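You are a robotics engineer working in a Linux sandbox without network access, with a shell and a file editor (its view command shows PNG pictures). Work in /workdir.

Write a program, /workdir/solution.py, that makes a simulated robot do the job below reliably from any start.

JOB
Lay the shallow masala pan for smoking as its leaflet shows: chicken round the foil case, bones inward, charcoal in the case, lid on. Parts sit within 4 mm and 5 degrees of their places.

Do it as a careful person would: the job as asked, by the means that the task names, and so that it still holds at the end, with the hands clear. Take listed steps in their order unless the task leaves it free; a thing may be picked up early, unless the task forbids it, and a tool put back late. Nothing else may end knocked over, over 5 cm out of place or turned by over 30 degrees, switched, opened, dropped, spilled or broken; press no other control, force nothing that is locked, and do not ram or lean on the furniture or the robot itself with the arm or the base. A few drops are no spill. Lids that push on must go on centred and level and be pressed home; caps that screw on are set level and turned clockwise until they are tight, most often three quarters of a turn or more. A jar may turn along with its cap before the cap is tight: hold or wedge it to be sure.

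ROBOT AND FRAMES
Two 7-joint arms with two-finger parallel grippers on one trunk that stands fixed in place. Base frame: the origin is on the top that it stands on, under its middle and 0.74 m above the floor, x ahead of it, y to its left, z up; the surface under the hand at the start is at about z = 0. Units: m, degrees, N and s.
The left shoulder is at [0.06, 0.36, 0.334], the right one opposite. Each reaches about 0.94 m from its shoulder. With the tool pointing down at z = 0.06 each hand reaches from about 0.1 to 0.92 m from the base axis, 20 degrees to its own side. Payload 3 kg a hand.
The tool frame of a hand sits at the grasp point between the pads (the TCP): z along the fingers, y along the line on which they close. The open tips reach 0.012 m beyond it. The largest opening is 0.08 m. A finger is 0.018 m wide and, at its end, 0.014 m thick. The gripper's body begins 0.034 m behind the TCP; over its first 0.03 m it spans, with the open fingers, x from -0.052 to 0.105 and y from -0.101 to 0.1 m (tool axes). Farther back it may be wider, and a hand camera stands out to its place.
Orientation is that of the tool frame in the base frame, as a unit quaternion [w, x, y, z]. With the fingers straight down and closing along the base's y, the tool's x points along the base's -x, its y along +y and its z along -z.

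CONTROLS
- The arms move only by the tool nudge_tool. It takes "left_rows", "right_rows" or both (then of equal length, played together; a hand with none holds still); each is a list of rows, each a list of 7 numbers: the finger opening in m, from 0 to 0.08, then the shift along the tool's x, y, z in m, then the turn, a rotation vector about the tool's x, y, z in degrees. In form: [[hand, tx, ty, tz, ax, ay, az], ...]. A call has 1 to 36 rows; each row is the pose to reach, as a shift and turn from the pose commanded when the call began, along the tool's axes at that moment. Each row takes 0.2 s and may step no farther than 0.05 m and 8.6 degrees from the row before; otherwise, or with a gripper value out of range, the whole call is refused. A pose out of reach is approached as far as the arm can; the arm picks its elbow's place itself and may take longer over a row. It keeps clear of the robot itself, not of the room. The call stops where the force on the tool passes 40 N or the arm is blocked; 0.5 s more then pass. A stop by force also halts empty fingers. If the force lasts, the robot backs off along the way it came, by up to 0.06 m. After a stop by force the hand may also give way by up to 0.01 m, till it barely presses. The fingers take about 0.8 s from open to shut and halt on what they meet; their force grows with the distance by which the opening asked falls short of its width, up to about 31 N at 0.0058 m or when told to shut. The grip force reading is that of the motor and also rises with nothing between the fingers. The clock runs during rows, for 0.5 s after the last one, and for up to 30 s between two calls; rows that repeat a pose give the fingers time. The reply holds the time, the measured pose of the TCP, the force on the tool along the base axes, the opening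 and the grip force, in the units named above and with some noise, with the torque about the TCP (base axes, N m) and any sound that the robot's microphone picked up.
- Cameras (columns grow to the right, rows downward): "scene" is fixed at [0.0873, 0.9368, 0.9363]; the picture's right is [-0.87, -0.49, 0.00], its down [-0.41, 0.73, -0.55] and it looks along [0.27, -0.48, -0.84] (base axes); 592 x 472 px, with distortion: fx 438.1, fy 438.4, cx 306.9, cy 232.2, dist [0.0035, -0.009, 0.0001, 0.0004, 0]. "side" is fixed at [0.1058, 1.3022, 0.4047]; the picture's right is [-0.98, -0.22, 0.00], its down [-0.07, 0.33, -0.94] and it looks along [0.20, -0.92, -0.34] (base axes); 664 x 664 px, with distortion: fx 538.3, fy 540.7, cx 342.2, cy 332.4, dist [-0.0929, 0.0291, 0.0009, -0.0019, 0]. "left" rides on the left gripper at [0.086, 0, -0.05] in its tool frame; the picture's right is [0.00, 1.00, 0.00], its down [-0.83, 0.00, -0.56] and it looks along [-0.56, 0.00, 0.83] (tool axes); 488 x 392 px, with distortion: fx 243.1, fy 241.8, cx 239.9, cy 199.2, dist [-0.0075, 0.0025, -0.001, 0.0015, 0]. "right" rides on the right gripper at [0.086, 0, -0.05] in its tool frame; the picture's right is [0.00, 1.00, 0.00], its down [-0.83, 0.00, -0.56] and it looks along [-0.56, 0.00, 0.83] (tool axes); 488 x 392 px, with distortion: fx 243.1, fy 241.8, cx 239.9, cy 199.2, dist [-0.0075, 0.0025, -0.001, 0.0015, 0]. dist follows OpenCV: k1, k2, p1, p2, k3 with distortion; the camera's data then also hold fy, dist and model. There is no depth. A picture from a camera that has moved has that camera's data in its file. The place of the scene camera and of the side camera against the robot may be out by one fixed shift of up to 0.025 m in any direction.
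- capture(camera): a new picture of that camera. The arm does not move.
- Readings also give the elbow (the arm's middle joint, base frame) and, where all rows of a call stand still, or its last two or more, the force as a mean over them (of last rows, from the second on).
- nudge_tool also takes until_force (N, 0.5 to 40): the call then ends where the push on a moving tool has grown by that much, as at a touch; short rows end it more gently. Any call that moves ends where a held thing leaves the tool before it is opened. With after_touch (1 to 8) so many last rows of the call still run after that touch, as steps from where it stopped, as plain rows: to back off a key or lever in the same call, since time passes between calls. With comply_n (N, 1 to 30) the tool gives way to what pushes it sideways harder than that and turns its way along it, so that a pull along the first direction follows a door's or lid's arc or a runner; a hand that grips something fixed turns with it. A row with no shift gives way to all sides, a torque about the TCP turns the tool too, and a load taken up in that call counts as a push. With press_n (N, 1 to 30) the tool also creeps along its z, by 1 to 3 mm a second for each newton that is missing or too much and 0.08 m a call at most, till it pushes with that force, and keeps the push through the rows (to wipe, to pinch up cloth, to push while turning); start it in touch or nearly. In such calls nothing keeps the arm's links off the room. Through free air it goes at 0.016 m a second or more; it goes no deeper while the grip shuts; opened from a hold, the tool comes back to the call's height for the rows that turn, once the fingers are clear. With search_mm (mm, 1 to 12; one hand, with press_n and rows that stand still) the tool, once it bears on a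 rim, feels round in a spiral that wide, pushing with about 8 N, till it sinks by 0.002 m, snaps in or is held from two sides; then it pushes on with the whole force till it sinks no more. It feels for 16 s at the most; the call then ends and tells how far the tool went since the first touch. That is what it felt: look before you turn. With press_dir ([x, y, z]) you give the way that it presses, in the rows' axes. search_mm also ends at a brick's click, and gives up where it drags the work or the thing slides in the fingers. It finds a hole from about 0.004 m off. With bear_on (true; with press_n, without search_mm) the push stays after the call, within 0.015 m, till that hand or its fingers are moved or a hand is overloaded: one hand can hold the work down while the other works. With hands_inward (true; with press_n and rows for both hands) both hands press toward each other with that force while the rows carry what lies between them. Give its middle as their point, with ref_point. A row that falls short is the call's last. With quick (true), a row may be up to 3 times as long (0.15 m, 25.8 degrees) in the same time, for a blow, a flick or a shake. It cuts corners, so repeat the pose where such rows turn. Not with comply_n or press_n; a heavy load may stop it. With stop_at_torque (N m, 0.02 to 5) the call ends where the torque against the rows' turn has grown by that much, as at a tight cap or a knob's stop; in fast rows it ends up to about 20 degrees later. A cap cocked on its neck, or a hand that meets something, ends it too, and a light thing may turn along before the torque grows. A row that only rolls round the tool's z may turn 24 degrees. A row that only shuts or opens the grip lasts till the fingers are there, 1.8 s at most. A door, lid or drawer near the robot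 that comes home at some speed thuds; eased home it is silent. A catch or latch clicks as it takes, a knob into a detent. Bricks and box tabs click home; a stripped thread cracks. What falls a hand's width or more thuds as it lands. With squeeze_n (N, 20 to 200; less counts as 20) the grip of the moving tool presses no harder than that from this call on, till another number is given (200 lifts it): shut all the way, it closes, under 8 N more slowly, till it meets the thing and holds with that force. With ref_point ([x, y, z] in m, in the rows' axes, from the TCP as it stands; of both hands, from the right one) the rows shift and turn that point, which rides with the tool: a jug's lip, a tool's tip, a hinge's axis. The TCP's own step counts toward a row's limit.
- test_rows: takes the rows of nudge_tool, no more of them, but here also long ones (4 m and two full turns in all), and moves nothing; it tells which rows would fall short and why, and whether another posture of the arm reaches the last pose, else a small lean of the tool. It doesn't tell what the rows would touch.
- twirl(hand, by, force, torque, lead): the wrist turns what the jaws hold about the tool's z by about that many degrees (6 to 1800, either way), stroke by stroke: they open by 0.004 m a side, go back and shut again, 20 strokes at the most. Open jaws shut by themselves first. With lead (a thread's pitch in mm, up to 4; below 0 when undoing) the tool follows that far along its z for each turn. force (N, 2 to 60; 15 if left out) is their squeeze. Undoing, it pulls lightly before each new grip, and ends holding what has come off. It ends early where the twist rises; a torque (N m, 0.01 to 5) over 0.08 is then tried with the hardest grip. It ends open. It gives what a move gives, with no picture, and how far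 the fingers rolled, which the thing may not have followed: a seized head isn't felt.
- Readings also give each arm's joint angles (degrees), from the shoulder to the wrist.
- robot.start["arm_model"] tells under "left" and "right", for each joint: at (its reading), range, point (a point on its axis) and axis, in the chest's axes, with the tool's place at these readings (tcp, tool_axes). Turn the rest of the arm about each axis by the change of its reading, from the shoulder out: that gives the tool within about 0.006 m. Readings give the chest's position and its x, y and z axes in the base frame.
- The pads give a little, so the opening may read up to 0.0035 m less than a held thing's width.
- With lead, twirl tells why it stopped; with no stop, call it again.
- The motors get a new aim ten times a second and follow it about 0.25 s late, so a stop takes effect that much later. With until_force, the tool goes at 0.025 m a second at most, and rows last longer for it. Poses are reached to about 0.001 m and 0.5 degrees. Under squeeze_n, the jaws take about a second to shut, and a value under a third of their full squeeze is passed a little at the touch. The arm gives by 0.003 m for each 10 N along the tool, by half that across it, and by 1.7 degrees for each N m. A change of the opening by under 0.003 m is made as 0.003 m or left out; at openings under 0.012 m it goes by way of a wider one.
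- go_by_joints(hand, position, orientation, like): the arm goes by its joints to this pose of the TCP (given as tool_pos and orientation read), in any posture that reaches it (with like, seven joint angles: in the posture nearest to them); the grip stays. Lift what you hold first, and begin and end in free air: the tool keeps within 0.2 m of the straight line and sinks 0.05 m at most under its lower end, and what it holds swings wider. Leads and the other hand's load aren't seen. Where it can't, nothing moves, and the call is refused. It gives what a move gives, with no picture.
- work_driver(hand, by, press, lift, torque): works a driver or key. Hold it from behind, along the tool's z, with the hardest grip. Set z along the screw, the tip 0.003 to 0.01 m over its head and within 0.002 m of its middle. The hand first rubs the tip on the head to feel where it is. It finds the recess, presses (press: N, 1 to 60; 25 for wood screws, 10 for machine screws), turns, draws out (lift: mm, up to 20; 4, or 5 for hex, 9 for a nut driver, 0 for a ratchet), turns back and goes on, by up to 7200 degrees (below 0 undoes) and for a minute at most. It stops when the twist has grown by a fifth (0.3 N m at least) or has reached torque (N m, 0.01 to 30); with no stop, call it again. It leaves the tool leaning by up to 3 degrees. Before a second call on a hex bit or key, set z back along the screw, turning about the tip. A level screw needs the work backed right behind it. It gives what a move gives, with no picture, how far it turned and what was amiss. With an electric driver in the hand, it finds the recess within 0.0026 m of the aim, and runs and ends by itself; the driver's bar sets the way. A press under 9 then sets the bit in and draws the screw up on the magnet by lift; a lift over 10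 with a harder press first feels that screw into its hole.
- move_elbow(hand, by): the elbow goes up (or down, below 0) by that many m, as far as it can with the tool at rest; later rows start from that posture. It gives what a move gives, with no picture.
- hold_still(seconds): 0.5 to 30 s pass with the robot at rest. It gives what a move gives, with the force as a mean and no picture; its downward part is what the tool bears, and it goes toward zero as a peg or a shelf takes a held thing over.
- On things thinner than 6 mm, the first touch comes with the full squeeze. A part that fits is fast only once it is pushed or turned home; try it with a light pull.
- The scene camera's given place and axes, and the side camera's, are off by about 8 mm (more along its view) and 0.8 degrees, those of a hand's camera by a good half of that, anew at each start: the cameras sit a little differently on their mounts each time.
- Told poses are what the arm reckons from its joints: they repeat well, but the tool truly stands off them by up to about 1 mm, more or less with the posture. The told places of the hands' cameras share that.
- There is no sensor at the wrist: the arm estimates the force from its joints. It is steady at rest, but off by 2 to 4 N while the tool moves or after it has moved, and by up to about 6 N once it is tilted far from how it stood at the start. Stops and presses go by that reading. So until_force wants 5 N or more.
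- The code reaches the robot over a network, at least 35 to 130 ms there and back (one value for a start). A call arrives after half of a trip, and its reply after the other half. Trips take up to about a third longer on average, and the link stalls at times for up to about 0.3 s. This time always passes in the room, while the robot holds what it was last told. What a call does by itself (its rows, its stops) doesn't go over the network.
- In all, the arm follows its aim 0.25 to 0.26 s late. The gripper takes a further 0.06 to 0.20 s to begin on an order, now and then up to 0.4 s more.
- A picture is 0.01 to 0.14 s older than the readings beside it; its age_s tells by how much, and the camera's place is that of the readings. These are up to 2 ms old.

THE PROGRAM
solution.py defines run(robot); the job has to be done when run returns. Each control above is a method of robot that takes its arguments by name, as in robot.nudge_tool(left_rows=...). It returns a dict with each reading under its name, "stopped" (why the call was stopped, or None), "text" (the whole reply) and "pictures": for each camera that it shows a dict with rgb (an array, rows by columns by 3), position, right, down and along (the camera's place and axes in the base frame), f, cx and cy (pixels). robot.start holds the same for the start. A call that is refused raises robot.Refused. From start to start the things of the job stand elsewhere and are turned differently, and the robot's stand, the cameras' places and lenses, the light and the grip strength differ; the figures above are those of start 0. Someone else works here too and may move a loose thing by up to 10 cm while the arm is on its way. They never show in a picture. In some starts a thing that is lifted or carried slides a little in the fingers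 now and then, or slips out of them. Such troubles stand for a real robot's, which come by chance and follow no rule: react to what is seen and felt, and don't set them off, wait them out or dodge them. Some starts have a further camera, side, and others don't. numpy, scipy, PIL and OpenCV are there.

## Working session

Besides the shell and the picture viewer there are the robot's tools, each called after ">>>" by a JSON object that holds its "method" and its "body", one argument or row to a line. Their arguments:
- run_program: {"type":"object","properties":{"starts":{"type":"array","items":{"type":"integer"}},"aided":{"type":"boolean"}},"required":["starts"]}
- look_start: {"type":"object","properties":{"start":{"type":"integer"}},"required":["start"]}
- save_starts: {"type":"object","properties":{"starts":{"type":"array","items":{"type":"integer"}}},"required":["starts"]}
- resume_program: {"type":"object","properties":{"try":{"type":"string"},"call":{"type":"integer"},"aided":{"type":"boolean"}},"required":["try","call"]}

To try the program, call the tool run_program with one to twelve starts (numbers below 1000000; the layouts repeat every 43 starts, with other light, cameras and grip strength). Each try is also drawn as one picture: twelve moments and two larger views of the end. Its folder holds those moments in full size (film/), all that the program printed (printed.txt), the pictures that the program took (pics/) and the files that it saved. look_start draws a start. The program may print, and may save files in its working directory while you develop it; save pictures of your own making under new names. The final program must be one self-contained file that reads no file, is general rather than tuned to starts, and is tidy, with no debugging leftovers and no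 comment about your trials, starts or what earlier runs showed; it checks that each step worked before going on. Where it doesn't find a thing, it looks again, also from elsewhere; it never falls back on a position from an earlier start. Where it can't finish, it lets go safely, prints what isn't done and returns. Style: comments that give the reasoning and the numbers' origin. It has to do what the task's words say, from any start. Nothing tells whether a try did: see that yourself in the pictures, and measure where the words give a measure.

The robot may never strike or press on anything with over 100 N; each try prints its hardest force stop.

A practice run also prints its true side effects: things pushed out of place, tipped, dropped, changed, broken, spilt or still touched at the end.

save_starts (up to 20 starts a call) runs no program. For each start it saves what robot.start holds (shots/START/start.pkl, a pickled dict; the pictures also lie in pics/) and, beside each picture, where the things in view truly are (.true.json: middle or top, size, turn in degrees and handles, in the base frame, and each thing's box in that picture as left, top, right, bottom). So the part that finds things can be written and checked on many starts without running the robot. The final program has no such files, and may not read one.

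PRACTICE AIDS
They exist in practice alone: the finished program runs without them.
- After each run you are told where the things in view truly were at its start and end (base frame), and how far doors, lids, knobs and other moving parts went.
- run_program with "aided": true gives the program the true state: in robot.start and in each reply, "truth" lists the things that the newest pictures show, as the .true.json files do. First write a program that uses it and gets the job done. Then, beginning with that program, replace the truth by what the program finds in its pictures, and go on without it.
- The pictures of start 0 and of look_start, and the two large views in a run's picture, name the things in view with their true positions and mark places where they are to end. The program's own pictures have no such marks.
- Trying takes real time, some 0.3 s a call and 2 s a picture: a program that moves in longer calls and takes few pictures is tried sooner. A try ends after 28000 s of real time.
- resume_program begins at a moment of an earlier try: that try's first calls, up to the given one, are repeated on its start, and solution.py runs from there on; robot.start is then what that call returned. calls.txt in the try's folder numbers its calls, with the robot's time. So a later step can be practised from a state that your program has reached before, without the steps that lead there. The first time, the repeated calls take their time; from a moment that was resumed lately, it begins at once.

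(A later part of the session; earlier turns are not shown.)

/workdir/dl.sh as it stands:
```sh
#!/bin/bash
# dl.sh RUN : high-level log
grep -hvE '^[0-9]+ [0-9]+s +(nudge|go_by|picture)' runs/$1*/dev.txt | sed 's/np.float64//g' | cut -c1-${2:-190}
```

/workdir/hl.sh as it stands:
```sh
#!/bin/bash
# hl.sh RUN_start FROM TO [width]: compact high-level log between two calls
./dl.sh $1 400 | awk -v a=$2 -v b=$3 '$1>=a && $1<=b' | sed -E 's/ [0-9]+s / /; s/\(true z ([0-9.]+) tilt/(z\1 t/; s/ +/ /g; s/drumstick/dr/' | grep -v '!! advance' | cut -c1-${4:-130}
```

>>> {"method": "run_program", "body": {
  "starts": [1069,1070,1071,1072,1073,1074,1075,1076,1077,1078,1079,1080],
  "aided": true
}}

```text
start 1069: the program ran to its end; ended at 728 s after 566 calls; force stops 0; side effects: none; picture: runs/056_start1069/film.png
truly, at the start (base frame, m): shallow masala pan middle [0.345, 0.45, 0.038], turned 0.0 degrees; marinated drumstick middle [0.203, 0.795, 0.019], turned 6.0 degrees; marinated drumstick middle [0.215, 0.728, 0.019], turned 6.0 degrees; marinated thigh chunk middle [0.226, 0.661, 0.02], turned 6.0 degrees; marinated drumstick middle [0.299, 0.812, 0.019], turned 10.0 degrees; marinated drumstick middle [0.311, 0.745, 0.019], turned 10.0 degrees; marinated thigh chunk middle [0.323, 0.678, 0.02], turned 10.0 degrees; marinated drumstick middle [0.396, 0.83, 0.019], turned 14.0 degrees; marinated drumstick middle [0.408, 0.763, 0.019], turned 14.0 degrees; marinated thigh chunk middle [0.419, 0.696, 0.02], turned 14.0 degrees; pleated foil case middle [0.525, 0.135, 0.015], turned 53.0 degrees; charcoal chunk middle [0.59, 0.218, 0.012], turned -122.0 degrees; domed pan lid middle [0.306, 0.16, 0.029], turned 83.0 degrees; green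 tikka cube middle [0.446, -0.055, 0.026], turned -83.0 degrees; orange tikka cube middle [0.379, -0.055, 0.026], turned -97.0 degrees; green tikka cube middle [0.446, -0.125, 0.026], turned -97.0 degrees
truly, at the end (base frame, m): shallow masala pan middle [0.345, 0.45, 0.038], turned 0.0 degrees; marinated drumstick middle [0.42, 0.463, 0.023], turned 9.0 degrees; marinated drumstick middle [0.395, 0.507, 0.023], turned 50.0 degrees; marinated thigh chunk middle [0.345, 0.534, 0.024], turned 91.0 degrees; marinated drumstick middle [0.296, 0.508, 0.023], turned 129.0 degrees; marinated drumstick middle [0.27, 0.464, 0.023], turned 171.0 degrees; marinated thigh chunk middle [0.272, 0.408, 0.024], turned -150.0 degrees; marinated drumstick middle [0.319, 0.379, 0.023], turned -110.0 degrees; marinated drumstick middle [0.37, 0.379, 0.023], turned -70.0 degrees; marinated thigh chunk middle [0.417, 0.408, 0.024], turned -29.0 degrees; pleated foil case middle [0.345, 0.45, 0.023], turned 53.0 degrees; charcoal chunk middle [0.344, 0.45, 0.028], turned 0.0 degrees; domed pan lid middle [0.344, 0.45, 0.096], turned 140.0 degrees; steel chicken tray middle [0.31, 0.744, 0.006], turned -80.0 degrees; smoking leaflet middle [0.637, 0.65, 0.133], turned -90.0 degrees; three-armed handle middle [0.337, -0.66, 0.016], turned -90.0 degrees
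truly, parts that move: light switch rocker turns from -7 (shut) to 7 (open) degrees: 7 at the start, 7 to 7 on the way, 7 at the end

start 1070: the program ran to its end; ended at 729 s after 625 calls; force stops 0; side effects: none; picture: runs/056_start1070/film.png
truly, at the start (base frame, m): shallow masala pan middle [0.321, 0.504, 0.038], turned -3.0 degrees; marinated drumstick middle [0.243, 0.86, 0.019], turned -9.0 degrees; marinated drumstick middle [0.237, 0.793, 0.019], turned -9.0 degrees; marinated thigh chunk middle [0.231, 0.725, 0.02], turned -9.0 degrees; marinated drumstick middle [0.341, 0.852, 0.019], turned -5.0 degrees; marinated drumstick middle [0.335, 0.784, 0.019], turned -5.0 degrees; marinated thigh chunk middle [0.328, 0.717, 0.02], turned -5.0 degrees; marinated drumstick middle [0.439, 0.844, 0.019], turned -1.0 degrees; marinated drumstick middle [0.433, 0.776, 0.019], turned -1.0 degrees; marinated thigh chunk middle [0.426, 0.708, 0.02], turned -1.0 degrees; pleated foil case middle [0.517, 0.215, 0.015], turned -87.0 degrees; charcoal chunk middle [0.547, 0.381, 0.012], turned 64.0 degrees; domed pan lid middle [0.28, 0.181, 0.029], turned -86.0 degrees; green tikka cube middle [0.446, -0.005, 0.026], turned -83.0 degrees; green tikka cube middle [0.446, -0.075, 0.026], turned -97.0 degrees; orange tikka cube middle [0.379, -0.005, 0.026], turned -97.0 degrees
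truly, at the end (base frame, m): shallow masala pan middle [0.321, 0.504, 0.038], turned -3.0 degrees; marinated drumstick middle [0.396, 0.514, 0.023], turned 7.0 degrees; marinated drumstick middle [0.372, 0.559, 0.023], turned 48.0 degrees; marinated thigh chunk middle [0.325, 0.589, 0.024], turned 89.0 degrees; marinated drumstick middle [0.275, 0.564, 0.023], turned 127.0 degrees; marinated drumstick middle [0.248, 0.521, 0.023], turned 167.0 degrees; marinated thigh chunk middle [0.391, 0.459, 0.024], turned -33.0 degrees; marinated drumstick middle [0.292, 0.434, 0.023], turned -113.0 degrees; marinated drumstick middle [0.344, 0.432, 0.023], turned -73.0 degrees; marinated thigh chunk middle [0.247, 0.466, 0.024], turned -153.0 degrees; pleated foil case middle [0.321, 0.504, 0.023], turned -80.0 degrees; charcoal chunk middle [0.321, 0.505, 0.028], turned -2.0 degrees; domed pan lid middle [0.32, 0.504, 0.096], turned -18.0 degrees; steel chicken tray middle [0.333, 0.783, 0.006], turned -95.0 degrees; smoking leaflet middle [0.626, 0.671, 0.133], turned -92.0 degrees; chilli cup middle [0.245, -0.79, 0.021], turned -90.0 degrees
truly, parts that move: light switch rocker turns from -7 (shut) to 7 (open) degrees: 7 at the start, 7 to 7 on the way, 7 at the end

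start 1071: the program ran to its end; ended at 777 s after 617 calls; force stops 0; side effects: none; picture: runs/056_start1071/film.png
truly, at the start (base frame, m): shallow masala pan middle [0.332, 0.443, 0.038], turned 4.0 degrees; marinated drumstick middle [0.242, 0.809, 0.019], turned -11.0 degrees; marinated drumstick middle [0.234, 0.741, 0.019], turned -11.0 degrees; marinated thigh chunk middle [0.225, 0.674, 0.02], turned -11.0 degrees; marinated drumstick middle [0.34, 0.796, 0.019], turned -7.0 degrees; marinated drumstick middle [0.331, 0.729, 0.019], turned -7.0 degrees; marinated thigh chunk middle [0.322, 0.662, 0.02], turned -7.0 degrees; marinated drumstick middle [0.437, 0.784, 0.019], turned -3.0 degrees; marinated drumstick middle [0.429, 0.717, 0.019], turned -3.0 degrees; marinated thigh chunk middle [0.419, 0.649, 0.02], turned -3.0 degrees; pleated foil case middle [0.525, 0.235, 0.015], turned -82.0 degrees; charcoal chunk middle [0.433, 0.097, 0.012], turned 39.0 degrees; domed pan lid middle [0.214, 0.138, 0.029], turned 84.0 degrees; green tikka cube middle [0.446, -0.055, 0.026], turned -83.0 degrees; green tikka cube middle [0.446, -0.125, 0.026], turned -97.0 degrees; smoking leaflet middle [0.64, 0.556, 0.133], turned -90.0 degrees
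truly, at the end (base frame, m): shallow masala pan middle [0.332, 0.443, 0.038], turned 4.0 degrees; marinated drumstick middle [0.406, 0.461, 0.023], turned 14.0 degrees; marinated drumstick middle [0.377, 0.504, 0.023], turned 53.0 degrees; marinated thigh chunk middle [0.262, 0.397, 0.024], turned -146.0 degrees; marinated drumstick middle [0.28, 0.498, 0.023], turned 134.0 degrees; marinated drumstick middle [0.257, 0.453, 0.023], turned 174.0 degrees; marinated thigh chunk middle [0.327, 0.527, 0.024], turned 94.0 degrees; marinated drumstick middle [0.31, 0.372, 0.023], turned -105.0 degrees; marinated drumstick middle [0.361, 0.375, 0.023], turned -65.0 degrees; marinated thigh chunk middle [0.407, 0.406, 0.024], turned -27.0 degrees; charcoal chunk middle [0.331, 0.444, 0.028], turned 5.0 degrees; domed pan lid middle [0.332, 0.442, 0.096], turned 157.0 degrees; steel chicken tray middle [0.33, 0.728, 0.006], turned -97.0 degrees; smoking leaflet middle [0.64, 0.556, 0.133], turned -90.0 degrees; three-armed handle middle [0.337, -0.66, 0.016], turned -90.0 degrees; chilli cup middle [0.245, -0.84, 0.021], turned -90.0 degrees
truly, parts that move: light switch rocker turns from -7 (shut) to 7 (open) degrees: 7 at the start, 7 to 7 on the way, 7 at the end
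chunk: it is not where it was

start 1072: the program ran to its end; ended at 806 s after 638 calls; force stops 0; side effects: none; picture: runs/056_start1072/film.png
truly, at the start (base frame, m): shallow masala pan middle [0.336, 0.455, 0.038], turned -2.0 degrees; marinated drumstick middle [0.165, 0.799, 0.019], turned -5.0 degrees; marinated drumstick middle [0.164, 0.731, 0.019], turned -5.0 degrees; marinated thigh chunk middle [0.161, 0.663, 0.02], turned -5.0 degrees; marinated drumstick middle [0.263, 0.797, 0.019], turned -1.0 degrees; marinated drumstick middle [0.262, 0.729, 0.019], turned -1.0 degrees; marinated thigh chunk middle [0.259, 0.661, 0.02], turned -1.0 degrees; marinated drumstick middle [0.361, 0.795, 0.019], turned 3.0 degrees; marinated drumstick middle [0.36, 0.727, 0.019], turned 3.0 degrees; marinated thigh chunk middle [0.357, 0.659, 0.02], turned 3.0 degrees; pleated foil case middle [0.596, 0.189, 0.015], turned -125.0 degrees; charcoal chunk middle [0.631, 0.102, 0.012], turned -89.0 degrees; domed pan lid middle [0.254, 0.153, 0.029], turned -170.0 degrees; green tikka cube middle [0.446, -0.055, 0.026], turned -83.0 degrees; orange tikka cube middle [0.379, -0.055, 0.026], turned -97.0 degrees; green tikka cube middle [0.446, -0.125, 0.026], turned -97.0 degrees
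truly, at the end (base frame, m): shallow masala pan middle [0.336, 0.455, 0.038], turned -2.0 degrees; marinated drumstick middle [0.411, 0.465, 0.023], turned 8.0 degrees; marinated drumstick middle [0.386, 0.512, 0.023], turned 47.0 degrees; marinated thigh chunk middle [0.261, 0.413, 0.024], turned -151.0 degrees; marinated drumstick middle [0.289, 0.514, 0.023], turned 128.0 degrees; marinated drumstick middle [0.261, 0.469, 0.023], turned 170.0 degrees; marinated thigh chunk middle [0.338, 0.538, 0.024], turned 89.0 degrees; marinated drumstick middle [0.308, 0.384, 0.023], turned -112.0 degrees; marinated drumstick middle [0.361, 0.382, 0.023], turned -71.0 degrees; marinated thigh chunk middle [0.408, 0.41, 0.024], turned -31.0 degrees; pleated foil case middle [0.336, 0.453, 0.023], turned -37.0 degrees; charcoal chunk middle [0.336, 0.454, 0.028], turned -1.0 degrees; domed pan lid middle [0.336, 0.455, 0.096], turned -104.0 degrees; steel chicken tray middle [0.26, 0.727, 0.006], turned -91.0 degrees; smoking leaflet middle [0.626, 0.618, 0.133], turned -90.0 degrees; three-armed handle middle [0.337, -0.66, 0.016], turned -90.0 degrees
truly, parts that move: light switch rocker turns from -7 (shut) to 7 (open) degrees: 7 at the start, 7 to 7 on the way, 7 at the end

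start 1073: the program ran to its end; ended at 812 s after 632 calls; force stops 0; side effects: none; picture: runs/056_start1073/film.png
truly, at the start (base frame, m): shallow masala pan middle [0.327, 0.442, 0.038], turned 1.0 degrees; marinated drumstick middle [0.21, 0.817, 0.019], turned -7.0 degrees; marinated drumstick middle [0.206, 0.749, 0.019], turned -7.0 degrees; marinated thigh chunk middle [0.201, 0.682, 0.02], turned -7.0 degrees; marinated drumstick middle [0.308, 0.811, 0.019], turned -3.0 degrees; marinated drumstick middle [0.304, 0.744, 0.019], turned -3.0 degrees; marinated thigh chunk middle [0.299, 0.676, 0.02], turned -3.0 degrees; marinated drumstick middle [0.406, 0.806, 0.019], turned 1.0 degrees; marinated drumstick middle [0.402, 0.738, 0.019], turned 1.0 degrees; marinated thigh chunk middle [0.397, 0.67, 0.02], turned 1.0 degrees; pleated foil case middle [0.559, 0.321, 0.015], turned -2.0 degrees; charcoal chunk middle [0.5, 0.134, 0.012], turned -40.0 degrees; domed pan lid middle [0.3, 0.155, 0.029], turned -92.0 degrees; green tikka cube middle [0.446, -0.055, 0.026], turned -83.0 degrees; green tikka cube middle [0.446, -0.125, 0.026], turned -97.0 degrees; orange tikka cube middle [0.378, -0.055, 0.026], turned -97.0 degrees
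truly, at the end (base frame, m): shallow masala pan middle [0.326, 0.443, 0.038], turned 1.0 degrees; marinated drumstick middle [0.401, 0.456, 0.023], turned 8.0 degrees; marinated drumstick middle [0.376, 0.501, 0.023], turned 50.0 degrees; marinated thigh chunk middle [0.253, 0.4, 0.024], turned -149.0 degrees; marinated drumstick middle [0.277, 0.502, 0.023], turned 132.0 degrees; marinated drumstick middle [0.251, 0.457, 0.023], turned 171.0 degrees; marinated thigh chunk middle [0.326, 0.528, 0.024], turned 90.0 degrees; marinated drumstick middle [0.301, 0.371, 0.023], turned -108.0 degrees; marinated drumstick middle [0.352, 0.371, 0.023], turned -68.0 degrees; marinated thigh chunk middle [0.4, 0.4, 0.024], turned -30.0 degrees; pleated foil case middle [0.327, 0.443, 0.023], turned 89.0 degrees; charcoal chunk middle [0.327, 0.444, 0.028], turned 2.0 degrees; domed pan lid middle [0.326, 0.444, 0.096], turned -47.0 degrees; smoking leaflet middle [0.608, 0.608, 0.133], turned -90.0 degrees; steel chicken tray middle [0.302, 0.742, 0.006], turned -93.0 degrees; three-armed handle middle [0.337, -0.66, 0.016], turned -90.0 degrees
truly, parts that move: light switch rocker turns from -7 (shut) to 7 (open) degrees: 7 at the start, 7 to 7 on the way, 7 at the end
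lid: it is not where it was

start 1074: the program ran to its end; ended at 777 s after 610 calls; force stops 0; side effects: none; picture: runs/056_start1074/film.png
truly, at the start (base frame, m): shallow masala pan middle [0.319, 0.451, 0.038], turned 1.0 degrees; marinated drumstick middle [0.178, 0.781, 0.019], turned 0.0 degrees; marinated drumstick middle [0.183, 0.713, 0.019], turned 0.0 degrees; marinated thigh chunk middle [0.188, 0.645, 0.02], turned 0.0 degrees; marinated drumstick middle [0.276, 0.788, 0.019], turned 4.0 degrees; marinated drumstick middle [0.281, 0.72, 0.019], turned 4.0 degrees; marinated thigh chunk middle [0.286, 0.652, 0.02], turned 4.0 degrees; marinated drumstick middle [0.374, 0.796, 0.019], turned 8.0 degrees; marinated drumstick middle [0.379, 0.728, 0.019], turned 8.0 degrees; marinated thigh chunk middle [0.383, 0.66, 0.02], turned 8.0 degrees; pleated foil case middle [0.531, 0.182, 0.015], turned 153.0 degrees; charcoal chunk middle [0.6, 0.318, 0.012], turned 37.0 degrees; domed pan lid middle [0.249, 0.157, 0.029], turned -95.0 degrees; green tikka cube middle [0.446, -0.125, 0.026], turned -97.0 degrees; orange tikka cube middle [0.379, -0.055, 0.026], turned -97.0 degrees; steel chicken tray middle [0.28, 0.719, 0.006], turned -86.0 degrees
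truly, at the end (base frame, m): shallow masala pan middle [0.319, 0.451, 0.038], turned 1.0 degrees; marinated drumstick middle [0.393, 0.465, 0.023], turned 10.0 degrees; marinated drumstick middle [0.367, 0.51, 0.023], turned 51.0 degrees; marinated thigh chunk middle [0.319, 0.536, 0.024], turned 92.0 degrees; marinated drumstick middle [0.27, 0.509, 0.023], turned 130.0 degrees; marinated drumstick middle [0.243, 0.464, 0.023], turned 171.0 degrees; marinated thigh chunk middle [0.392, 0.41, 0.024], turned -28.0 degrees; marinated drumstick middle [0.293, 0.379, 0.023], turned -110.0 degrees; marinated drumstick middle [0.344, 0.38, 0.023], turned -70.0 degrees; marinated thigh chunk middle [0.245, 0.409, 0.024], turned -150.0 degrees; pleated foil case middle [0.319, 0.451, 0.023], turned 153.0 degrees; charcoal chunk middle [0.318, 0.452, 0.028], turned 0.0 degrees; domed pan lid middle [0.318, 0.451, 0.096], turned -28.0 degrees; steel chicken tray middle [0.28, 0.719, 0.006], turned -86.0 degrees; smoking leaflet middle [0.608, 0.622, 0.133], turned -92.0 degrees; three-armed handle middle [0.337, -0.66, 0.016], turned -90.0 degrees
truly, parts that move: light switch rocker turns from -7 (shut) to 7 (open) degrees: 7 at the start, 7 to 7 on the way, 7 at the end

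start 1075: the program ran to its end; ended at 865 s after 739 calls; force stops 0; side effects: none; picture: runs/056_start1075/film.png
truly, at the start (base frame, m): shallow masala pan middle [0.336, 0.457, 0.038], turned 0.0 degrees; marinated drumstick middle [0.199, 0.797, 0.019], turned -4.0 degrees; marinated drumstick middle [0.199, 0.729, 0.019], turned -4.0 degrees; marinated thigh chunk middle [0.198, 0.661, 0.02], turned -4.0 degrees; marinated drumstick middle [0.297, 0.796, 0.019], turned 0.0 degrees; marinated drumstick middle [0.297, 0.728, 0.019], turned 0.0 degrees; marinated thigh chunk middle [0.296, 0.66, 0.02], turned 0.0 degrees; marinated drumstick middle [0.395, 0.796, 0.019], turned 4.0 degrees; marinated drumstick middle [0.395, 0.728, 0.019], turned 4.0 degrees; marinated thigh chunk middle [0.394, 0.66, 0.02], turned 4.0 degrees; pleated foil case middle [0.562, 0.346, 0.015], turned 3.0 degrees; charcoal chunk middle [0.447, 0.028, 0.012], turned -53.0 degrees; domed pan lid middle [0.237, 0.158, 0.029], turned 83.0 degrees; steel chicken tray middle [0.296, 0.727, 0.006], turned -90.0 degrees; green tikka cube middle [0.446, -0.055, 0.026], turned -83.0 degrees; orange tikka cube middle [0.378, -0.055, 0.026], turned -97.0 degrees
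truly, at the end (base frame, m): shallow masala pan middle [0.336, 0.458, 0.038], turned 0.0 degrees; marinated drumstick middle [0.41, 0.471, 0.023], turned 10.0 degrees; marinated drumstick middle [0.31, 0.386, 0.023], turned -110.0 degrees; marinated thigh chunk middle [0.335, 0.543, 0.024], turned 91.0 degrees; marinated drumstick middle [0.287, 0.517, 0.023], turned 130.0 degrees; marinated drumstick middle [0.26, 0.471, 0.023], turned 171.0 degrees; marinated thigh chunk middle [0.408, 0.416, 0.024], turned -29.0 degrees; marinated drumstick middle [0.386, 0.515, 0.023], turned 52.0 degrees; marinated drumstick middle [0.362, 0.386, 0.023], turned -70.0 degrees; marinated thigh chunk middle [0.264, 0.416, 0.024], turned -150.0 degrees; pleated foil case middle [0.336, 0.457, 0.023], turned 138.0 degrees; charcoal chunk middle [0.334, 0.459, 0.028], turned 1.0 degrees; domed pan lid middle [0.336, 0.458, 0.096], turned 152.0 degrees; steel chicken tray middle [0.296, 0.727, 0.006], turned -90.0 degrees; smoking leaflet middle [0.628, 0.642, 0.133], turned -88.0 degrees; three-armed handle middle [0.337, -0.66, 0.016], turned -90.0 degrees

start 1076: the program ran to its end; ended at 699 s after 558 calls; force stops 0; side effects: none; picture: runs/056_start1076/film.png
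truly, at the start (base frame, m): shallow masala pan middle [0.303, 0.458, 0.038], turned -1.0 degrees; marinated drumstick middle [0.227, 0.814, 0.019], turned -2.0 degrees; marinated drumstick middle [0.229, 0.746, 0.019], turned -2.0 degrees; marinated thigh chunk middle [0.23, 0.678, 0.02], turned -2.0 degrees; marinated drumstick middle [0.325, 0.817, 0.019], turned 2.0 degrees; marinated drumstick middle [0.327, 0.749, 0.019], turned 2.0 degrees; marinated thigh chunk middle [0.328, 0.681, 0.02], turned 2.0 degrees; marinated drumstick middle [0.423, 0.82, 0.019], turned 6.0 degrees; marinated drumstick middle [0.425, 0.752, 0.019], turned 6.0 degrees; marinated thigh chunk middle [0.426, 0.684, 0.02], turned 6.0 degrees; pleated foil case middle [0.49, 0.121, 0.015], turned -113.0 degrees; charcoal chunk middle [0.509, 0.343, 0.012], turned 102.0 degrees; domed pan lid middle [0.304, 0.179, 0.029], turned -88.0 degrees; green tikka cube middle [0.446, -0.055, 0.026], turned -83.0 degrees; orange tikka cube middle [0.379, -0.055, 0.026], turned -97.0 degrees; green tikka cube middle [0.446, -0.125, 0.026], turned -97.0 degrees
truly, at the end (base frame, m): shallow masala pan middle [0.303, 0.458, 0.038], turned -1.0 degrees; marinated drumstick middle [0.379, 0.469, 0.023], turned 9.0 degrees; marinated drumstick middle [0.276, 0.387, 0.023], turned -112.0 degrees; marinated thigh chunk middle [0.304, 0.542, 0.024], turned 90.0 degrees; marinated drumstick middle [0.256, 0.517, 0.023], turned 129.0 degrees; marinated drumstick middle [0.229, 0.473, 0.023], turned 170.0 degrees; marinated thigh chunk middle [0.375, 0.413, 0.024], turned -30.0 degrees; marinated drumstick middle [0.354, 0.514, 0.023], turned 48.0 degrees; marinated drumstick middle [0.327, 0.385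, 0.023], turned -72.0 degrees; marinated thigh chunk middle [0.228, 0.417, 0.024], turned -151.0 degrees; pleated foil case middle [0.304, 0.457, 0.023], turned -114.0 degrees; charcoal chunk middle [0.303, 0.457, 0.028], turned -2.0 degrees; domed pan lid middle [0.303, 0.457, 0.096], turned -30.0 degrees; steel chicken tray middle [0.326, 0.747, 0.006], turned -88.0 degrees; smoking leaflet middle [0.627, 0.653, 0.133], turned -89.0 degrees; three-armed handle middle [0.337, -0.66, 0.016], turned -90.0 degrees
truly, parts that move: light switch rocker turns from -7 (shut) to 7 (open) degrees: 7 at the start, 7 to 7 on the way, 7 at the end

start 1077: the program ran to its end; ended at 783 s after 610 calls; force stops 0; side effects: none; picture: runs/056_start1077/film.png
truly, at the start (base frame, m): shallow masala pan middle [0.318, 0.457, 0.038], turned 3.0 degrees; marinated drumstick middle [0.241, 0.812, 0.019], turned -9.0 degrees; marinated drumstick middle [0.236, 0.744, 0.019], turned -9.0 degrees; marinated thigh chunk middle [0.229, 0.677, 0.02], turned -9.0 degrees; marinated drumstick middle [0.339, 0.804, 0.019], turned -5.0 degrees; marinated drumstick middle [0.333, 0.736, 0.019], turned -5.0 degrees; marinated thigh chunk middle [0.327, 0.669, 0.02], turned -5.0 degrees; marinated drumstick middle [0.437, 0.796, 0.019], turned -1.0 degrees; marinated drumstick middle [0.431, 0.729, 0.019], turned -1.0 degrees; marinated thigh chunk middle [0.425, 0.661, 0.02], turned -1.0 degrees; pleated foil case middle [0.6, 0.37, 0.015], turned -109.0 degrees; charcoal chunk middle [0.541, 0.216, 0.012], turned -27.0 degrees; domed pan lid middle [0.328, 0.177, 0.029], turned -92.0 degrees; green tikka cube middle [0.446, -0.055, 0.026], turned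 -83.0 degrees; green tikka cube middle [0.446, -0.125, 0.026], turned -97.0 degrees; orange tikka cube middle [0.379, -0.055, 0.026], turned -97.0 degrees
truly, at the end (base frame, m): shallow masala pan middle [0.318, 0.457, 0.038], turned 3.0 degrees; marinated drumstick middle [0.392, 0.475, 0.023], turned 12.0 degrees; marinated drumstick middle [0.364, 0.519, 0.023], turned 54.0 degrees; marinated thigh chunk middle [0.313, 0.542, 0.024], turned 94.0 degrees; marinated drumstick middle [0.266, 0.513, 0.023], turned 134.0 degrees; marinated drumstick middle [0.242, 0.466, 0.023], turned 176.0 degrees; marinated thigh chunk middle [0.394, 0.419, 0.024], turned -26.0 degrees; marinated drumstick middle [0.296, 0.385, 0.023], turned -105.0 degrees; marinated drumstick middle [0.349, 0.388, 0.023], turned -66.0 degrees; marinated thigh chunk middle [0.248, 0.411, 0.024], turned -147.0 degrees; pleated foil case middle [0.32, 0.458, 0.023], turned 29.0 degrees; charcoal chunk middle [0.317, 0.458, 0.028], turned 3.0 degrees; domed pan lid middle [0.318, 0.456, 0.096], turned -37.0 degrees; steel chicken tray middle [0.332, 0.735, 0.006], turned -95.0 degrees; smoking leaflet middle [0.619, 0.658, 0.133], turned -88.0 degrees; three-armed handle middle [0.337, -0.66, 0.016], turned -90.0 degrees

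start 1078: the program ran to its end; ended at 637 s after 529 calls; force stops 0; side effects: none; picture: runs/056_start1078/film.png
truly, at the start (base frame, m): shallow masala pan middle [0.337, 0.447, 0.038], turned -3.0 degrees; marinated drumstick middle [0.198, 0.806, 0.019], turned 1.0 degrees; marinated drumstick middle [0.204, 0.738, 0.019], turned 1.0 degrees; marinated thigh chunk middle [0.209, 0.671, 0.02], turned 1.0 degrees; marinated drumstick middle [0.296, 0.815, 0.019], turned 5.0 degrees; marinated drumstick middle [0.302, 0.747, 0.019], turned 5.0 degrees; marinated thigh chunk middle [0.307, 0.679, 0.02], turned 5.0 degrees; marinated drumstick middle [0.394, 0.823, 0.019], turned 9.0 degrees; marinated drumstick middle [0.4, 0.755, 0.019], turned 9.0 degrees; marinated thigh chunk middle [0.405, 0.687, 0.02], turned 9.0 degrees; pleated foil case middle [0.52, 0.175, 0.015], turned 23.0 degrees; charcoal chunk middle [0.399, 0.226, 0.012], turned -118.0 degrees; domed pan lid middle [0.215, 0.14, 0.029], turned -178.0 degrees; green tikka cube middle [0.446, -0.055, 0.026], turned -83.0 degrees; green tikka cube middle [0.446, -0.125, 0.026], turned -97.0 degrees; orange tikka cube middle [0.379, -0.055, 0.026], turned -97.0 degrees
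truly, at the end (base frame, m): shallow masala pan middle [0.337, 0.447, 0.038], turned -3.0 degrees; marinated drumstick middle [0.412, 0.455, 0.023], turned 8.0 degrees; marinated drumstick middle [0.305, 0.377, 0.023], turned -113.0 degrees; marinated thigh chunk middle [0.407, 0.401, 0.024], turned -34.0 degrees; marinated drumstick middle [0.292, 0.509, 0.023], turned 129.0 degrees; marinated drumstick middle [0.263, 0.466, 0.023], turned 168.0 degrees; marinated thigh chunk middle [0.341, 0.532, 0.024], turned 88.0 degrees; marinated drumstick middle [0.39, 0.502, 0.023], turned 49.0 degrees; marinated drumstick middle [0.358, 0.375, 0.023], turned -73.0 degrees; marinated thigh chunk middle [0.262, 0.41, 0.024], turned -155.0 degrees; pleated foil case middle [0.336, 0.447, 0.023], turned 19.0 degrees; domed pan lid middle [0.336, 0.447, 0.096], turned -107.0 degrees; steel chicken tray middle [0.301, 0.745, 0.006], turned -85.0 degrees; smoking leaflet middle [0.629, 0.631, 0.133], turned -90.0 degrees; three-armed handle middle [0.337, -0.66, 0.016], turned -90.0 degrees; chilli cup middle [0.245, -0.84, 0.021], turned -90.0 degrees
truly, parts that move: light switch rocker turns from -7 (shut) to 7 (open) degrees: 7 at the start, 7 to 7 on the way, 7 at the end

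start 1079: the program ran to its end; ended at 718 s after 601 calls; force stops 0; side effects: none; picture: runs/056_start1079/film.png
truly, at the start (base frame, m): shallow masala pan middle [0.336, 0.529, 0.038], turned -5.0 degrees; marinated drumstick middle [0.207, 0.872, 0.019], turned -5.0 degrees; marinated drumstick middle [0.206, 0.804, 0.019], turned -5.0 degrees; marinated thigh chunk middle [0.204, 0.736, 0.02], turned -5.0 degrees; marinated drumstick middle [0.305, 0.871, 0.019], turned -1.0 degrees; marinated drumstick middle [0.304, 0.803, 0.019], turned -1.0 degrees; marinated thigh chunk middle [0.302, 0.735, 0.02], turned -1.0 degrees; marinated drumstick middle [0.403, 0.869, 0.019], turned 3.0 degrees; marinated drumstick middle [0.402, 0.801, 0.019], turned 3.0 degrees; marinated thigh chunk middle [0.4, 0.733, 0.02], turned 3.0 degrees; pleated foil case middle [0.508, 0.222, 0.015], turned -103.0 degrees; charcoal chunk middle [0.588, 0.442, 0.012], turned -165.0 degrees; domed pan lid middle [0.249, 0.228, 0.029], turned 2.0 degrees; green tikka cube middle [0.445, 0.045, 0.026], turned -83.0 degrees; green tikka cube middle [0.446, -0.025, 0.026], turned -97.0 degrees; orange tikka cube middle [0.378, 0.045, 0.026], turned -97.0 degrees
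truly, at the end (base frame, m): shallow masala pan middle [0.336, 0.529, 0.038], turned -5.0 degrees; marinated drumstick middle [0.413, 0.535, 0.023], turned 7.0 degrees; marinated drumstick middle [0.391, 0.582, 0.023], turned 47.0 degrees; marinated thigh chunk middle [0.345, 0.613, 0.024], turned 86.0 degrees; marinated drumstick middle [0.293, 0.591, 0.023], turned 125.0 degrees; marinated drumstick middle [0.263, 0.55, 0.023], turned 168.0 degrees; marinated thigh chunk middle [0.405, 0.481, 0.024], turned -35.0 degrees; marinated drumstick middle [0.304, 0.46, 0.023], turned -114.0 degrees; marinated drumstick middle [0.355, 0.456, 0.023], turned -75.0 degrees; marinated thigh chunk middle [0.261, 0.494, 0.024], turned -154.0 degrees; pleated foil case middle [0.337, 0.528, 0.023], turned -108.0 degrees; charcoal chunk middle [0.337, 0.529, 0.028], turned -3.0 degrees; domed pan lid middle [0.336, 0.529, 0.096], turned 69.0 degrees; steel chicken tray middle [0.302, 0.801, 0.006], turned -91.0 degrees; smoking leaflet middle [0.631, 0.767, 0.133], turned -92.0 degrees; chilli cup middle [0.245, -0.74, 0.021], turned -90.0 degrees
truly, parts that move: light switch rocker turns from -7 (shut) to 7 (open) degrees: 7 at the start, 7 to 7 on the way, 7 at the end

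start 1080: the program ran to its end; ended at 484 s after 369 calls; force stops 0; side effects: none; picture: runs/056_start1080/film.png
truly, at the start (base frame, m): shallow masala pan middle [0.324, 0.451, 0.038], turned 3.0 degrees; marinated drumstick middle [0.231, 0.828, 0.019], turned -12.0 degrees; marinated drumstick middle [0.221, 0.76, 0.019], turned -12.0 degrees; marinated thigh chunk middle [0.211, 0.693, 0.02], turned -12.0 degrees; marinated drumstick middle [0.328, 0.813, 0.019], turned -8.0 degrees; marinated drumstick middle [0.318, 0.746, 0.019], turned -8.0 degrees; marinated thigh chunk middle [0.308, 0.679, 0.02], turned -8.0 degrees; marinated drumstick middle [0.425, 0.799, 0.019], turned -4.0 degrees; marinated drumstick middle [0.415, 0.732, 0.019], turned -4.0 degrees; marinated thigh chunk middle [0.405, 0.665, 0.02], turned -4.0 degrees; pleated foil case middle [0.596, 0.245, 0.015], turned 0.0 degrees; charcoal chunk middle [0.56, 0.362, 0.012], turned 146.0 degrees; domed pan lid middle [0.317, 0.155, 0.029], turned -90.0 degrees; green tikka cube middle [0.446, -0.055, 0.026], turned -83.0 degrees; orange tikka cube middle [0.378, -0.055, 0.026], turned -97.0 degrees; green tikka cube middle [0.446, -0.125, 0.026], turned -97.0 degrees
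truly, at the end (base frame, m): shallow masala pan middle [0.323, 0.452, 0.038], turned 3.0 degrees; marinated drumstick middle [0.398, 0.468, 0.023], turned 16.0 degrees; marinated drumstick middle [0.369, 0.513, 0.023], turned 52.0 degrees; marinated thigh chunk middle [0.211, 0.693, 0.02], turned -12.0 degrees; marinated drumstick middle [0.271, 0.508, 0.023], turned 134.0 degrees; marinated drumstick middle [0.509, 0.645, 0.015], turned -50.0 degrees; marinated thigh chunk middle [0.308, 0.679, 0.02], turned -8.0 degrees; marinated drumstick middle [0.301, 0.378, 0.023], turned -107.0 degrees; marinated drumstick middle [0.415, 0.732, 0.019], turned -4.0 degrees; marinated thigh chunk middle [0.405, 0.665, 0.02], turned -4.0 degrees; pleated foil case middle [0.322, 0.451, 0.023], turned 49.0 degrees; charcoal chunk middle [0.56, 0.362, 0.012], turned 146.0 degrees; domed pan lid middle [0.317, 0.155, 0.029], turned -90.0 degrees; smoking leaflet middle [0.634, 0.648, 0.133], turned -91.0 degrees; steel chicken tray middle [0.317, 0.745, 0.006], turned -98.0 degrees; light switch rocker middle [0.734, 0.75, 0.453], turned to 7.0 degrees (shut -7.0, open 7.0)
truly, parts that move: light switch rocker turns from -7 (shut) to 7 (open) degrees: 7 at the start, 7 to 7 on the way, 7 at the end
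drumstick: it has slipped out of the fingers
drumstick: there is no way to take hold of it
drumstick: there is no way to take hold of it
drumstick: there is no way to take hold of it
drumstick: there is no way to take hold of it
drumstick: there is no way to take hold of it
drumstick: there is no way to take hold of it
drumstick: there is no way to take hold of it
drumstick: there is no way to take hold of it
drumstick: there is no way to take hold of it
drumstick: there is no way to take hold of it
drumstick: there is no way to take hold of it
Stopped: the drumstick is not in its place. Not done: drumstick, drumstick, chunk, chunk, chunk, charcoal, lid.
```

```bash
cd /workdir; python3 fe.py 056; grep -n '!!' runs/056_start1080/dev.txt | head -3; ./hl.sh 056_start1080 215 275 220; grep -n "SURVEYED" runs/056_start1080/dev.txt
```

```text
056_start1069 12 things; worst drum 1.7 mm, drum 1 deg, drum tilt 0
056_start1070 12 things; worst thig 1.2 mm, thig 2 deg, drum tilt 0
056_start1071 12 things; worst case 2.2 mm, drum 1 deg, drum tilt 0
056_start1072 12 things; worst thig 2.5 mm, drum 2 deg, drum tilt 0
056_start1073 12 things; worst drum 2.5 mm, drum 3 deg, drum tilt 0
056_start1074 12 things; worst thig 2.2 mm, drum 1 deg, drum tilt 0
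056_start1075 12 things; worst coal 2.2 mm, drum 2 deg, drum tilt 0
056_start1076 12 things; worst drum 1.8 mm, drum 1 deg, drum tilt 0
056_start1077 12 things; worst case 2.2 mm, drum 3 deg, drum tilt 0
056_start1078 12 things; worst drum 2.4 mm, drum 2 deg, drum tilt 0
056_start1079 12 things; worst drum 1.7 mm, drum 3 deg, drum tilt 0
285:230 318s   !! way_down it has slipped out of the fingers match 1.10
286:230 318s   !! advance it has slipped out of the fingers match 1.10
302:242 331s   !! advance there is no way to take hold of it match 1.37
222 see dr [1.09] [0.3178 0.7466 0.0195] yaw -7.8 tilt 0 ERR -0.2 0.6 yaw 0.2 (z0.0190 t 0)
224 see dr [1.1] [0.3169 0.7467 0.0195] yaw -8.3 tilt 0 ERR -1.1 0.7 yaw -0.3 (z0.0190 t 0)
229 SET dr [-0.075 0.013 0.024] 170
230 !! way_down it has slipped out of the fingers match 1.10
231 FIND dr
239 confirm dr True [0.91, 0.65, 0.91] [0.5074 0.6441 0.0155] yaw -49.1 tilt 0 ERR -1.6 -0.9 yaw 0.9 (z0.0150 t 0)
242 check tray True 1.37 [0. 0. 0.] [0.3167 0.7447 0. ] yaw -8.3 tilt 0 ERR -0.3 -0.3 yaw 89.7 (z0.0060 t 0)
242 FIND dr
250 confirm dr True [0.97, 0.66, 1.02] [0.5073 0.6447 0.0155] yaw -49.2 tilt 0 ERR -1.7 -0.3 yaw 0.8 (z0.0150 t 0)
253 check tray True 1.38 [-0.1 -0. 0. ] [0.3167 0.7447 0. ] yaw -8.3 tilt 0 ERR -0.3 -0.3 yaw 89.7 (z0.0060 t 0)
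253 FIND dr
261 confirm dr True [0.96, 0.44, 1.01] [0.5076 0.6447 0.0155] yaw -48.9 tilt 0 ERR -1.4 -0.3 yaw 1.1 (z0.0150 t 0)
265 check tray True 1.41 [0.1 0.2 0. ] [0.3167 0.7448 0. ] yaw -8.3 tilt 0 ERR -0.3 -0.2 yaw 89.7 (z0.0060 t 0)
265 FIND dr
273 confirm dr True [0.94, 0.46, 1.02] [0.5076 0.6448 0.0155] yaw -49.0 tilt 0 ERR -1.4 -0.2 yaw 1.0 (z0.0150 t 0)
87:67 120s SURVEYED mount [-1.8  0.9  5.3] [ 0.17  0.49 -0.92] pan [0.3237 0.4499 0.    ] yaw 3.2 tilt 0 ERR -0.3 -1.1 yaw 0.2 (true z 0.0380 tilt 0) leaflets [array([ 0.54, -0.38,  0.  ]), array([0.54, 0.65, 0.  ])]Traceback (most recent call last):
  File "/workdir/fe.py", line 18, in <module>
    print(d[5:],judge(T))
                ~~~~~^^^
  File "/workdir/fe.py", line 7, in judge
    n=t['name']; p=rz(-y0)@(np.array(t['centre'][:2])-pan['centre'][:2])*1000; yaw=t['yaw']-y0
                                                                                   ~^^^^^^^
KeyError: 'yaw'
```

```bash
cd /workdir; n=$(grep -n '!!' runs/056_start1080/dev.txt | head -1 | cut -d: -f1); sed -n "$((n-16)),$((n+12))p" runs/056_start1080/dev.txt | cut -c1-200; grep -h -B1 -A6 '!!' runs/056_start1071/dev.txt | cut -c1-200
```

```text
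217 304s       go_by [0.3772, 0.6888, 0.1374] [59, -13, -111, 151, -14, 16, 34] [1.3, 0.6, 0.2] 0.0434   
218 306s       go_by [0.3425, 0.7225, 0.1278] [52, -20, -110, 149, 18, 18, 44] [0.8, -1.3, 1.9] 0.0434   
219 307s       go_by [0.3137, 0.7466, 0.1218] [44, -28, -110, 147, 49, 20, 55] [0.0, -2.2, 1.2] 0.0434   
220 308s       nudge [0.3145, 0.7465, 0.1209] [44, -28, -110, 147, 48, 20, 55] [-1.3, -0.3, -0.5] 0.0434   
222 308s    picture 39 approach
222 308s   see drumstick [1.09]  [0.3178 0.7466 0.0195] yaw -7.8 tilt 0 ERR -0.2 0.6 yaw 0.2 (true z 0.0190 tilt 0)
223 309s       nudge [0.3143, 0.7472, 0.0613] [53, -40, -120, 145, 47, 11, 50] [-1.2, -1.7, 0.8] 0.0434   
224 309s    picture 40 approach
224 309s   see drumstick [1.1]  [0.3169 0.7467 0.0195] yaw -8.3 tilt 0 ERR -1.1 0.7 yaw -0.3 (true z 0.0190 tilt 0)
225 310s       nudge [0.3141, 0.7471, 0.0611] [52, -40, -120, 145, 47, 11, 50] [-2.1, -1.8, 1.7] 0.0434   
226 312s       nudge [0.3141, 0.7473, 0.0293] [55, -46, -124, 143, 45, 7, 47] [0.3, -0.9, 2.7] 0.0434  {'until_force': 9} 
227 313s       nudge [0.3146, 0.747, 0.0216] [56, -48, -125, 142, 45, 7, 47] [-0.7, -0.6, 2.8] 0.0434  {'until_force': 7} 
228 315s       nudge [0.3144, 0.747, 0.0219] [56, -47, -125, 142, 45, 7, 47] [-0.8, -0.8, 3.7] 0.029   
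229 316s       nudge [0.3137, 0.7464, 0.1211] [44, -28, -110, 148, 49, 20, 55] [1.9, -0.5, 0.3] 0.0268   
229 316s  SET drumstick [-0.075  0.013  0.024] 170
230 318s       go_by [0.3858, 0.5933, 0.131] [49, -29, -103, 151, 23, 37, 43] [1.9, -2.0, 1.5] 0.0124 STOPPED stopped (left hand): the held thing left the tool; the commanded pose is now the measured 
230 318s   !! way_down it has slipped out of the fingers match 1.10
230 318s   !! advance it has slipped out of the fingers match 1.10
231 319s       nudge [0.3856, 0.5944, 0.131] [49, -30, -103, 151, 24, 37, 43] [0.9, 1.2, 1.7] 0.0218   
231 319s  FIND drumstick
232 321s       go_by [0.4, 0.5526, 0.1834] [50, -28, -90, 143, -4, 59, 18] [0.5, -0.6, 1.5] 0.0218   
233 322s       go_by [0.3888, 0.591, 0.2445] [49, -26, -76, 135, -34, 80, -5] [0.9, 0.8, -1.1] 0.0218   
234 323s       nudge [0.3885, 0.5921, 0.2443] [49, -26, -76, 136, -34, 80, -5] [-0.5, 0.8, -1.3] 0.0218   
235 323s    picture 41 find
236 326s       go_by [0.4369, 0.6184, 0.1946] [63, -26, -94, 135, -36, 61, -6] [-0.9, 0.2, 1.2] 0.0218   
237 328s       go_by [0.4744, 0.6441, 0.1484] [76, -29, -112, 133, -41, 46, -6] [-0.4, -0.6, 0.5] 0.0218   
238 328s       nudge [0.4737, 0.6437, 0.1486] [76, -29, -112, 133, -41, 45, -5] [0.4, -0.6, 1.8] 0.0218   
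239 328s    picture 42 find/confirm
239 328s   confirm drumstick True [0.91, 0.65, 0.91] [0.5074 0.6441 0.0155] yaw -49.1 tilt 0 ERR -1.6 -0.9 yaw 0.9 (true z 0.0150 tilt 0)
374 495s    picture 65 approach
374 495s   !! see it is not where it was match 0.16
374 495s   !! approach it is not where it was match 0.16
374 495s   !! advance it is not where it was match 0.16
375 496s       nudge [0.4511, 0.5717, 0.1299] [75, -38, -118, 132, 11, 57, 52] [-0.5, -3.8, 0.8] 0.0528   
375 496s  FIND chunk
376 498s       go_by [0.4514, 0.5712, 0.189] [75, -25, -108, 130, -5, 66, 21] [0.8, -2.5, 1.3] 0.0528   
377 499s       go_by [0.4522, 0.5714, 0.244] [76, -11, -98, 127, -20, 75, -12] [-0.6, -2.5, -2.4] 0.0528   
378 500s       nudge [0.452, 0.5725, 0.2444] [76, -11, -98, 127, -19, 75, -12] [-0.4, -1.0, -1.1] 0.0528   
379 500s    picture 66 find
```

```bash
cd /workdir; cat > w1.py <<'E'
import glob,re,numpy as np,sys
rows=[]
for f in sorted(glob.glob('runs/04[4-9]_*/dev.txt')+glob.glob('runs/05[0-46-9]_*/dev.txt')):
    L=open(f).read().split('\n')
    for i,l in enumerate(L):
        if ' SET ' not in l: continue
        name=l.split(' SET ')[1].split()[0]
        def w(l):
            m=re.search(r'\] (0\.\d+) ',l[l.rfind('] ')-1:] if False else l.split('] [')[-1]); return float(m.group(1)) if m else None
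        mv=lambda l: ('nudge' in l or 'go_by' in l) and 'REFUSED' not in l
        prev=[x for x in L[max(0,i-6):i] if mv(x)]
        if len(prev)<2 or name=='lid': continue
        ws=[w(prev[-2]),w(prev[-1])]
        if ws[0] is None or abs(ws[0]-ws[1])>0.008: continue
        nxt=[]; res=''
        for x in L[i+1:i+40]:
            if '!!' in x: res='!!'+x.split('!!')[1][:50]; break
            if 'LAID' in x: res=x.split('LAID')[1]; break
            if mv(x): nxt.append(w(x))
        held=[v for v in nxt if v is not None and v<ws[0]+0.003]
        rows.append((f[5:-8],l.split()[0],name,ws[0],ws[1],min(held) if held else ws[1],res))
for name in ('drumstick','chunk','foil','charcoal'):
    R=[r for r in rows if r[2]==name]; a=np.array([r[3:6] for r in R])*1000
    print(name,len(R),'grip',np.percentile(a[:,0],[0,2,50,98,100]).round(1),'lift',np.percentile(a[:,1]-a[:,0],[0,1,2,5,50,100]).round(1),'carry',np.percentile(a[:,2]-a[:,0],[0,1,2,5,50,100]).round(1))
    for r in R:
        if abs(r[5]-r[3])>0.0012 or '!!' in r[6]: print('   ',r[0],r[1],[round(v*1000,1) for v in r[3:6]],r[6][:100])
E
python3 w1.py
```

```text
drumstick 319 grip [27.7 28.1 28.9 29.6 30. ] lift [-2.4 -2.3 -2.1 -0.4  0.   0. ] carry [-16.6  -3.5  -2.8  -2.1   0.    0. ]
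    051_start1036 133 [29.2, 29.2, 27.8]  drumstick seen [1.7 1.  0. ] [0.  0.  0.2] TRUE [ 1.1 -0.1 -0.5] yaw 0 tilt 0
    052_start1038 145 [28.9, 28.9, 27.1] !! set_down something is in the way match 1.79
    052_start1038 192 [29.1, 29.1, 27.5]  drumstick seen [ 0.9 -2.1  0. ] [-0.   0.   2.1] TRUE [ 0.5 -2.4 -0.5] yaw 1 tilt 0
    052_start1040 163 [28.7, 28.5, 26.8]  drumstick seen [0.3 1.4 0. ] [ 0.  -0.   1.6] TRUE [ 1.1  2.4 -0.5] yaw 1 tilt 0
    052_start1043 157 [29.4, 29.4, 29.4] !! set_down the hand was held up match 1.68
    052_start1043 218 [29.0, 29.0, 27.3]  drumstick seen [3.5 0.1 0. ] [-0.  -0.   1.6] TRUE [ 0.3  0.2 -0.5] yaw 2 tilt 0
    052_start1045 165 [29.1, 27.0, 27.0]  drumstick seen [0.8 0.5 0. ] [-0.   0.   0.6] TRUE [ 0.5 -0.3 -0.5] yaw 0 tilt 0
    052_start1045 226 [28.8, 27.0, 26.7]  drumstick seen [1.2 1.1 0. ] [ 0.  -0.  -0.9] TRUE [ 1.4 -0.7 -0.5] yaw -2 tilt 0
    052_start1064 225 [28.7, 28.7, 25.1] !! set_down something is in the way match 1.76
    052_start1064 260 [28.7, 28.1, 26.5]  drumstick seen [0.2 0.2 0. ] [-0.   0.   1.6] TRUE [ 1.   1.  -0.5] yaw 2 tilt 0
    052_start1064 449 [28.9, 26.8, 26.8]  drumstick seen [0.3 0.3 0. ] [ 0. -0.  2.] TRUE [ 0.4  1.5 -0.5] yaw 2 tilt 0
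    053_start1046 144 [28.9, 26.5, 26.5]  drumstick seen [1.1 1.7 0. ] [ 0.  -0.   0.6] TRUE [ 1.1  2.2 -0.5] yaw 1 tilt 0
    053_start1046 236 [28.9, 26.5, 26.5]  drumstick seen [0.7 1.9 0. ] [ 0.  -0.   0.2] TRUE [ 0.8  2.3 -0.5] yaw -0 tilt 0
    053_start1048 155 [28.3, 26.0, 25.5] !! set_down something is in the way match 1.90
    053_start1048 217 [28.3, 26.3, 25.8] !! set_down something is in the way match 2.15
    053_start1050 167 [28.9, 28.9, 26.9] !! set_down something is in the way match 1.90
    053_start1050 252 [28.9, 28.5, 24.6] !! set_down something is in the way match 1.80
    053_start1051 139 [28.6, 27.7, 26.0] !! set_down something is in the way match 1.62
    053_start1052 162 [30.0, 30.0, 28.1]  drumstick seen [1.7 0.4 0. ] [0.  0.  2.2] TRUE [ 1.1 -0.3 -0.5] yaw 2 tilt 0
    053_start1053 189 [28.4, 28.4, 26.8] !! set_down something is in the way match 1.94
    053_start1053 281 [28.9, 28.9, 20.3] !! set_down something is in the way match 1.59
    054_start1055 225 [29.2, 29.2, 26.3]  drumstick seen [0.1 1.  0. ] [-0. -0.  4.] TRUE [ 1.4  0.4 -0.5] yaw 4 tilt 0
    054_start1066 161 [28.8, 28.8, 27.0]  drumstick seen [0.2 1.  0. ] [0.  0.  0.4] TRUE [ 0.9  1.  -0.5] yaw 1 tilt 0
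    054_start1067 141 [29.2, 29.0, 26.9]  drumstick seen [0.5 0.7 0. ] [ 0.  -0.  -0.6] TRUE [ 1.1 -0.1 -0.5] yaw -1 tilt 0
    054_start1068 254 [29.2, 29.2, 26.0]  drumstick seen [0.5 1.2 0. ] [0.  0.  4.4] TRUE [ 0.2  0.6 -0.5] yaw 4 tilt 0
    054_start1068 781 [28.5, 28.5, 25.8]  drumstick seen [0.2 0.7 0. ] [ 0. -0.  0.] TRUE [ 1.2  1.3 -0.5] yaw 0 tilt 0
    056_start1072 254 [29.2, 26.9, 26.9]  drumstick seen [0.3 1.3 0. ] [-0.  -0.   1.3] TRUE [ 0.6  1.9 -0.5] yaw 2 tilt 0
    056_start1073 131 [28.6, 27.1, 26.7]  drumstick seen [ 0.9 -0.4  0. ] [ 0.   0.  -1.7] TRUE [ 0.4 -1.5 -0.5] yaw -3 tilt 0
    056_start1073 159 [29.4, 29.4, 28.1]  drumstick seen [ 1.8 -0.3  0. ] [-0.   0.   1.7] TRUE [ 1.  -1.7 -0.5] yaw 1 tilt 0
    056_start1073 250 [29.4, 29.4, 27.9]  drumstick seen [ 1.1 -0.4  0. ] [-0.   0.   0.6] TRUE [ 1.6 -1.9 -0.5] yaw 0 tilt 0
    056_start1073 278 [28.6, 28.6, 27.1]  drumstick seen [ 0.3 -1.6  0. ] [ 0. -0.  2.] TRUE [ 0.8 -1.5 -0.5] yaw 1 tilt 0
    056_start1074 233 [29.0, 28.5, 27.6]  drumstick seen [0.6 0.  0. ] [ 0.  -0.   0.9] TRUE [ 1.4 -1.  -0.5] yaw 0 tilt 0
    056_start1075 247 [29.0, 29.0, 27.1]  drumstick seen [ 1.3 -0.6  0. ] [-0.  -0.   1.2] TRUE [ 1.4  0.4 -0.5] yaw 1 tilt 0
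    056_start1077 231 [28.8, 28.4, 27.5]  drumstick seen [ 0.2 -0.7  0. ] [-0.   0.   2.2] TRUE [ 0.8  0.3 -0.5] yaw 3 tilt 0
    056_start1078 167 [29.0, 28.6, 27.3]  drumstick seen [ 0.7 -1.2  0. ] [-0.  -0.   0.8] TRUE [ 1.2 -2.1 -0.5] yaw 0 tilt 0
    056_start1080 139 [29.0, 29.0, 27.4]  drumstick seen [2.  0.3 0. ] [-0.  -0.   1.5] TRUE [ 0.7 -0.2 -0.5] yaw 1 tilt 0
    056_start1080 229 [29.0, 26.8, 12.4] !! way_down it has slipped out of the fingers match 
chunk 153 grip [35.5 35.9 36.7 37.2 37.2] lift [-0.3 -0.3 -0.3 -0.3  0.   0. ] carry [-0.3 -0.3 -0.3 -0.3  0.   0.1]
foil 68 grip [60.8 60.9 62.  62.4 62.6] lift [-1.3 -0.6 -0.3 -0.1  0.   0.6] carry [-17.9  -6.8  -1.2  -0.8   0.    0.6]
    053_start1047 78 [62.6, 62.6, 44.7] !! set_down it has slipped out of the fingers match 
    056_start1070 80 [62.3, 61.0, 61.0]  foil case seen [-3.  -0.1  0. ] [-0.  0. -0.] TRUE [-2.  -0.1 15. ] yaw 0 tilt 0
charcoal 67 grip [22.2 22.2 22.4 22.8 23.1] lift [0. 0. 0. 0. 0. 0.] carry [-0.4 -0.4 -0.4 -0.4  0.   0. ]
```

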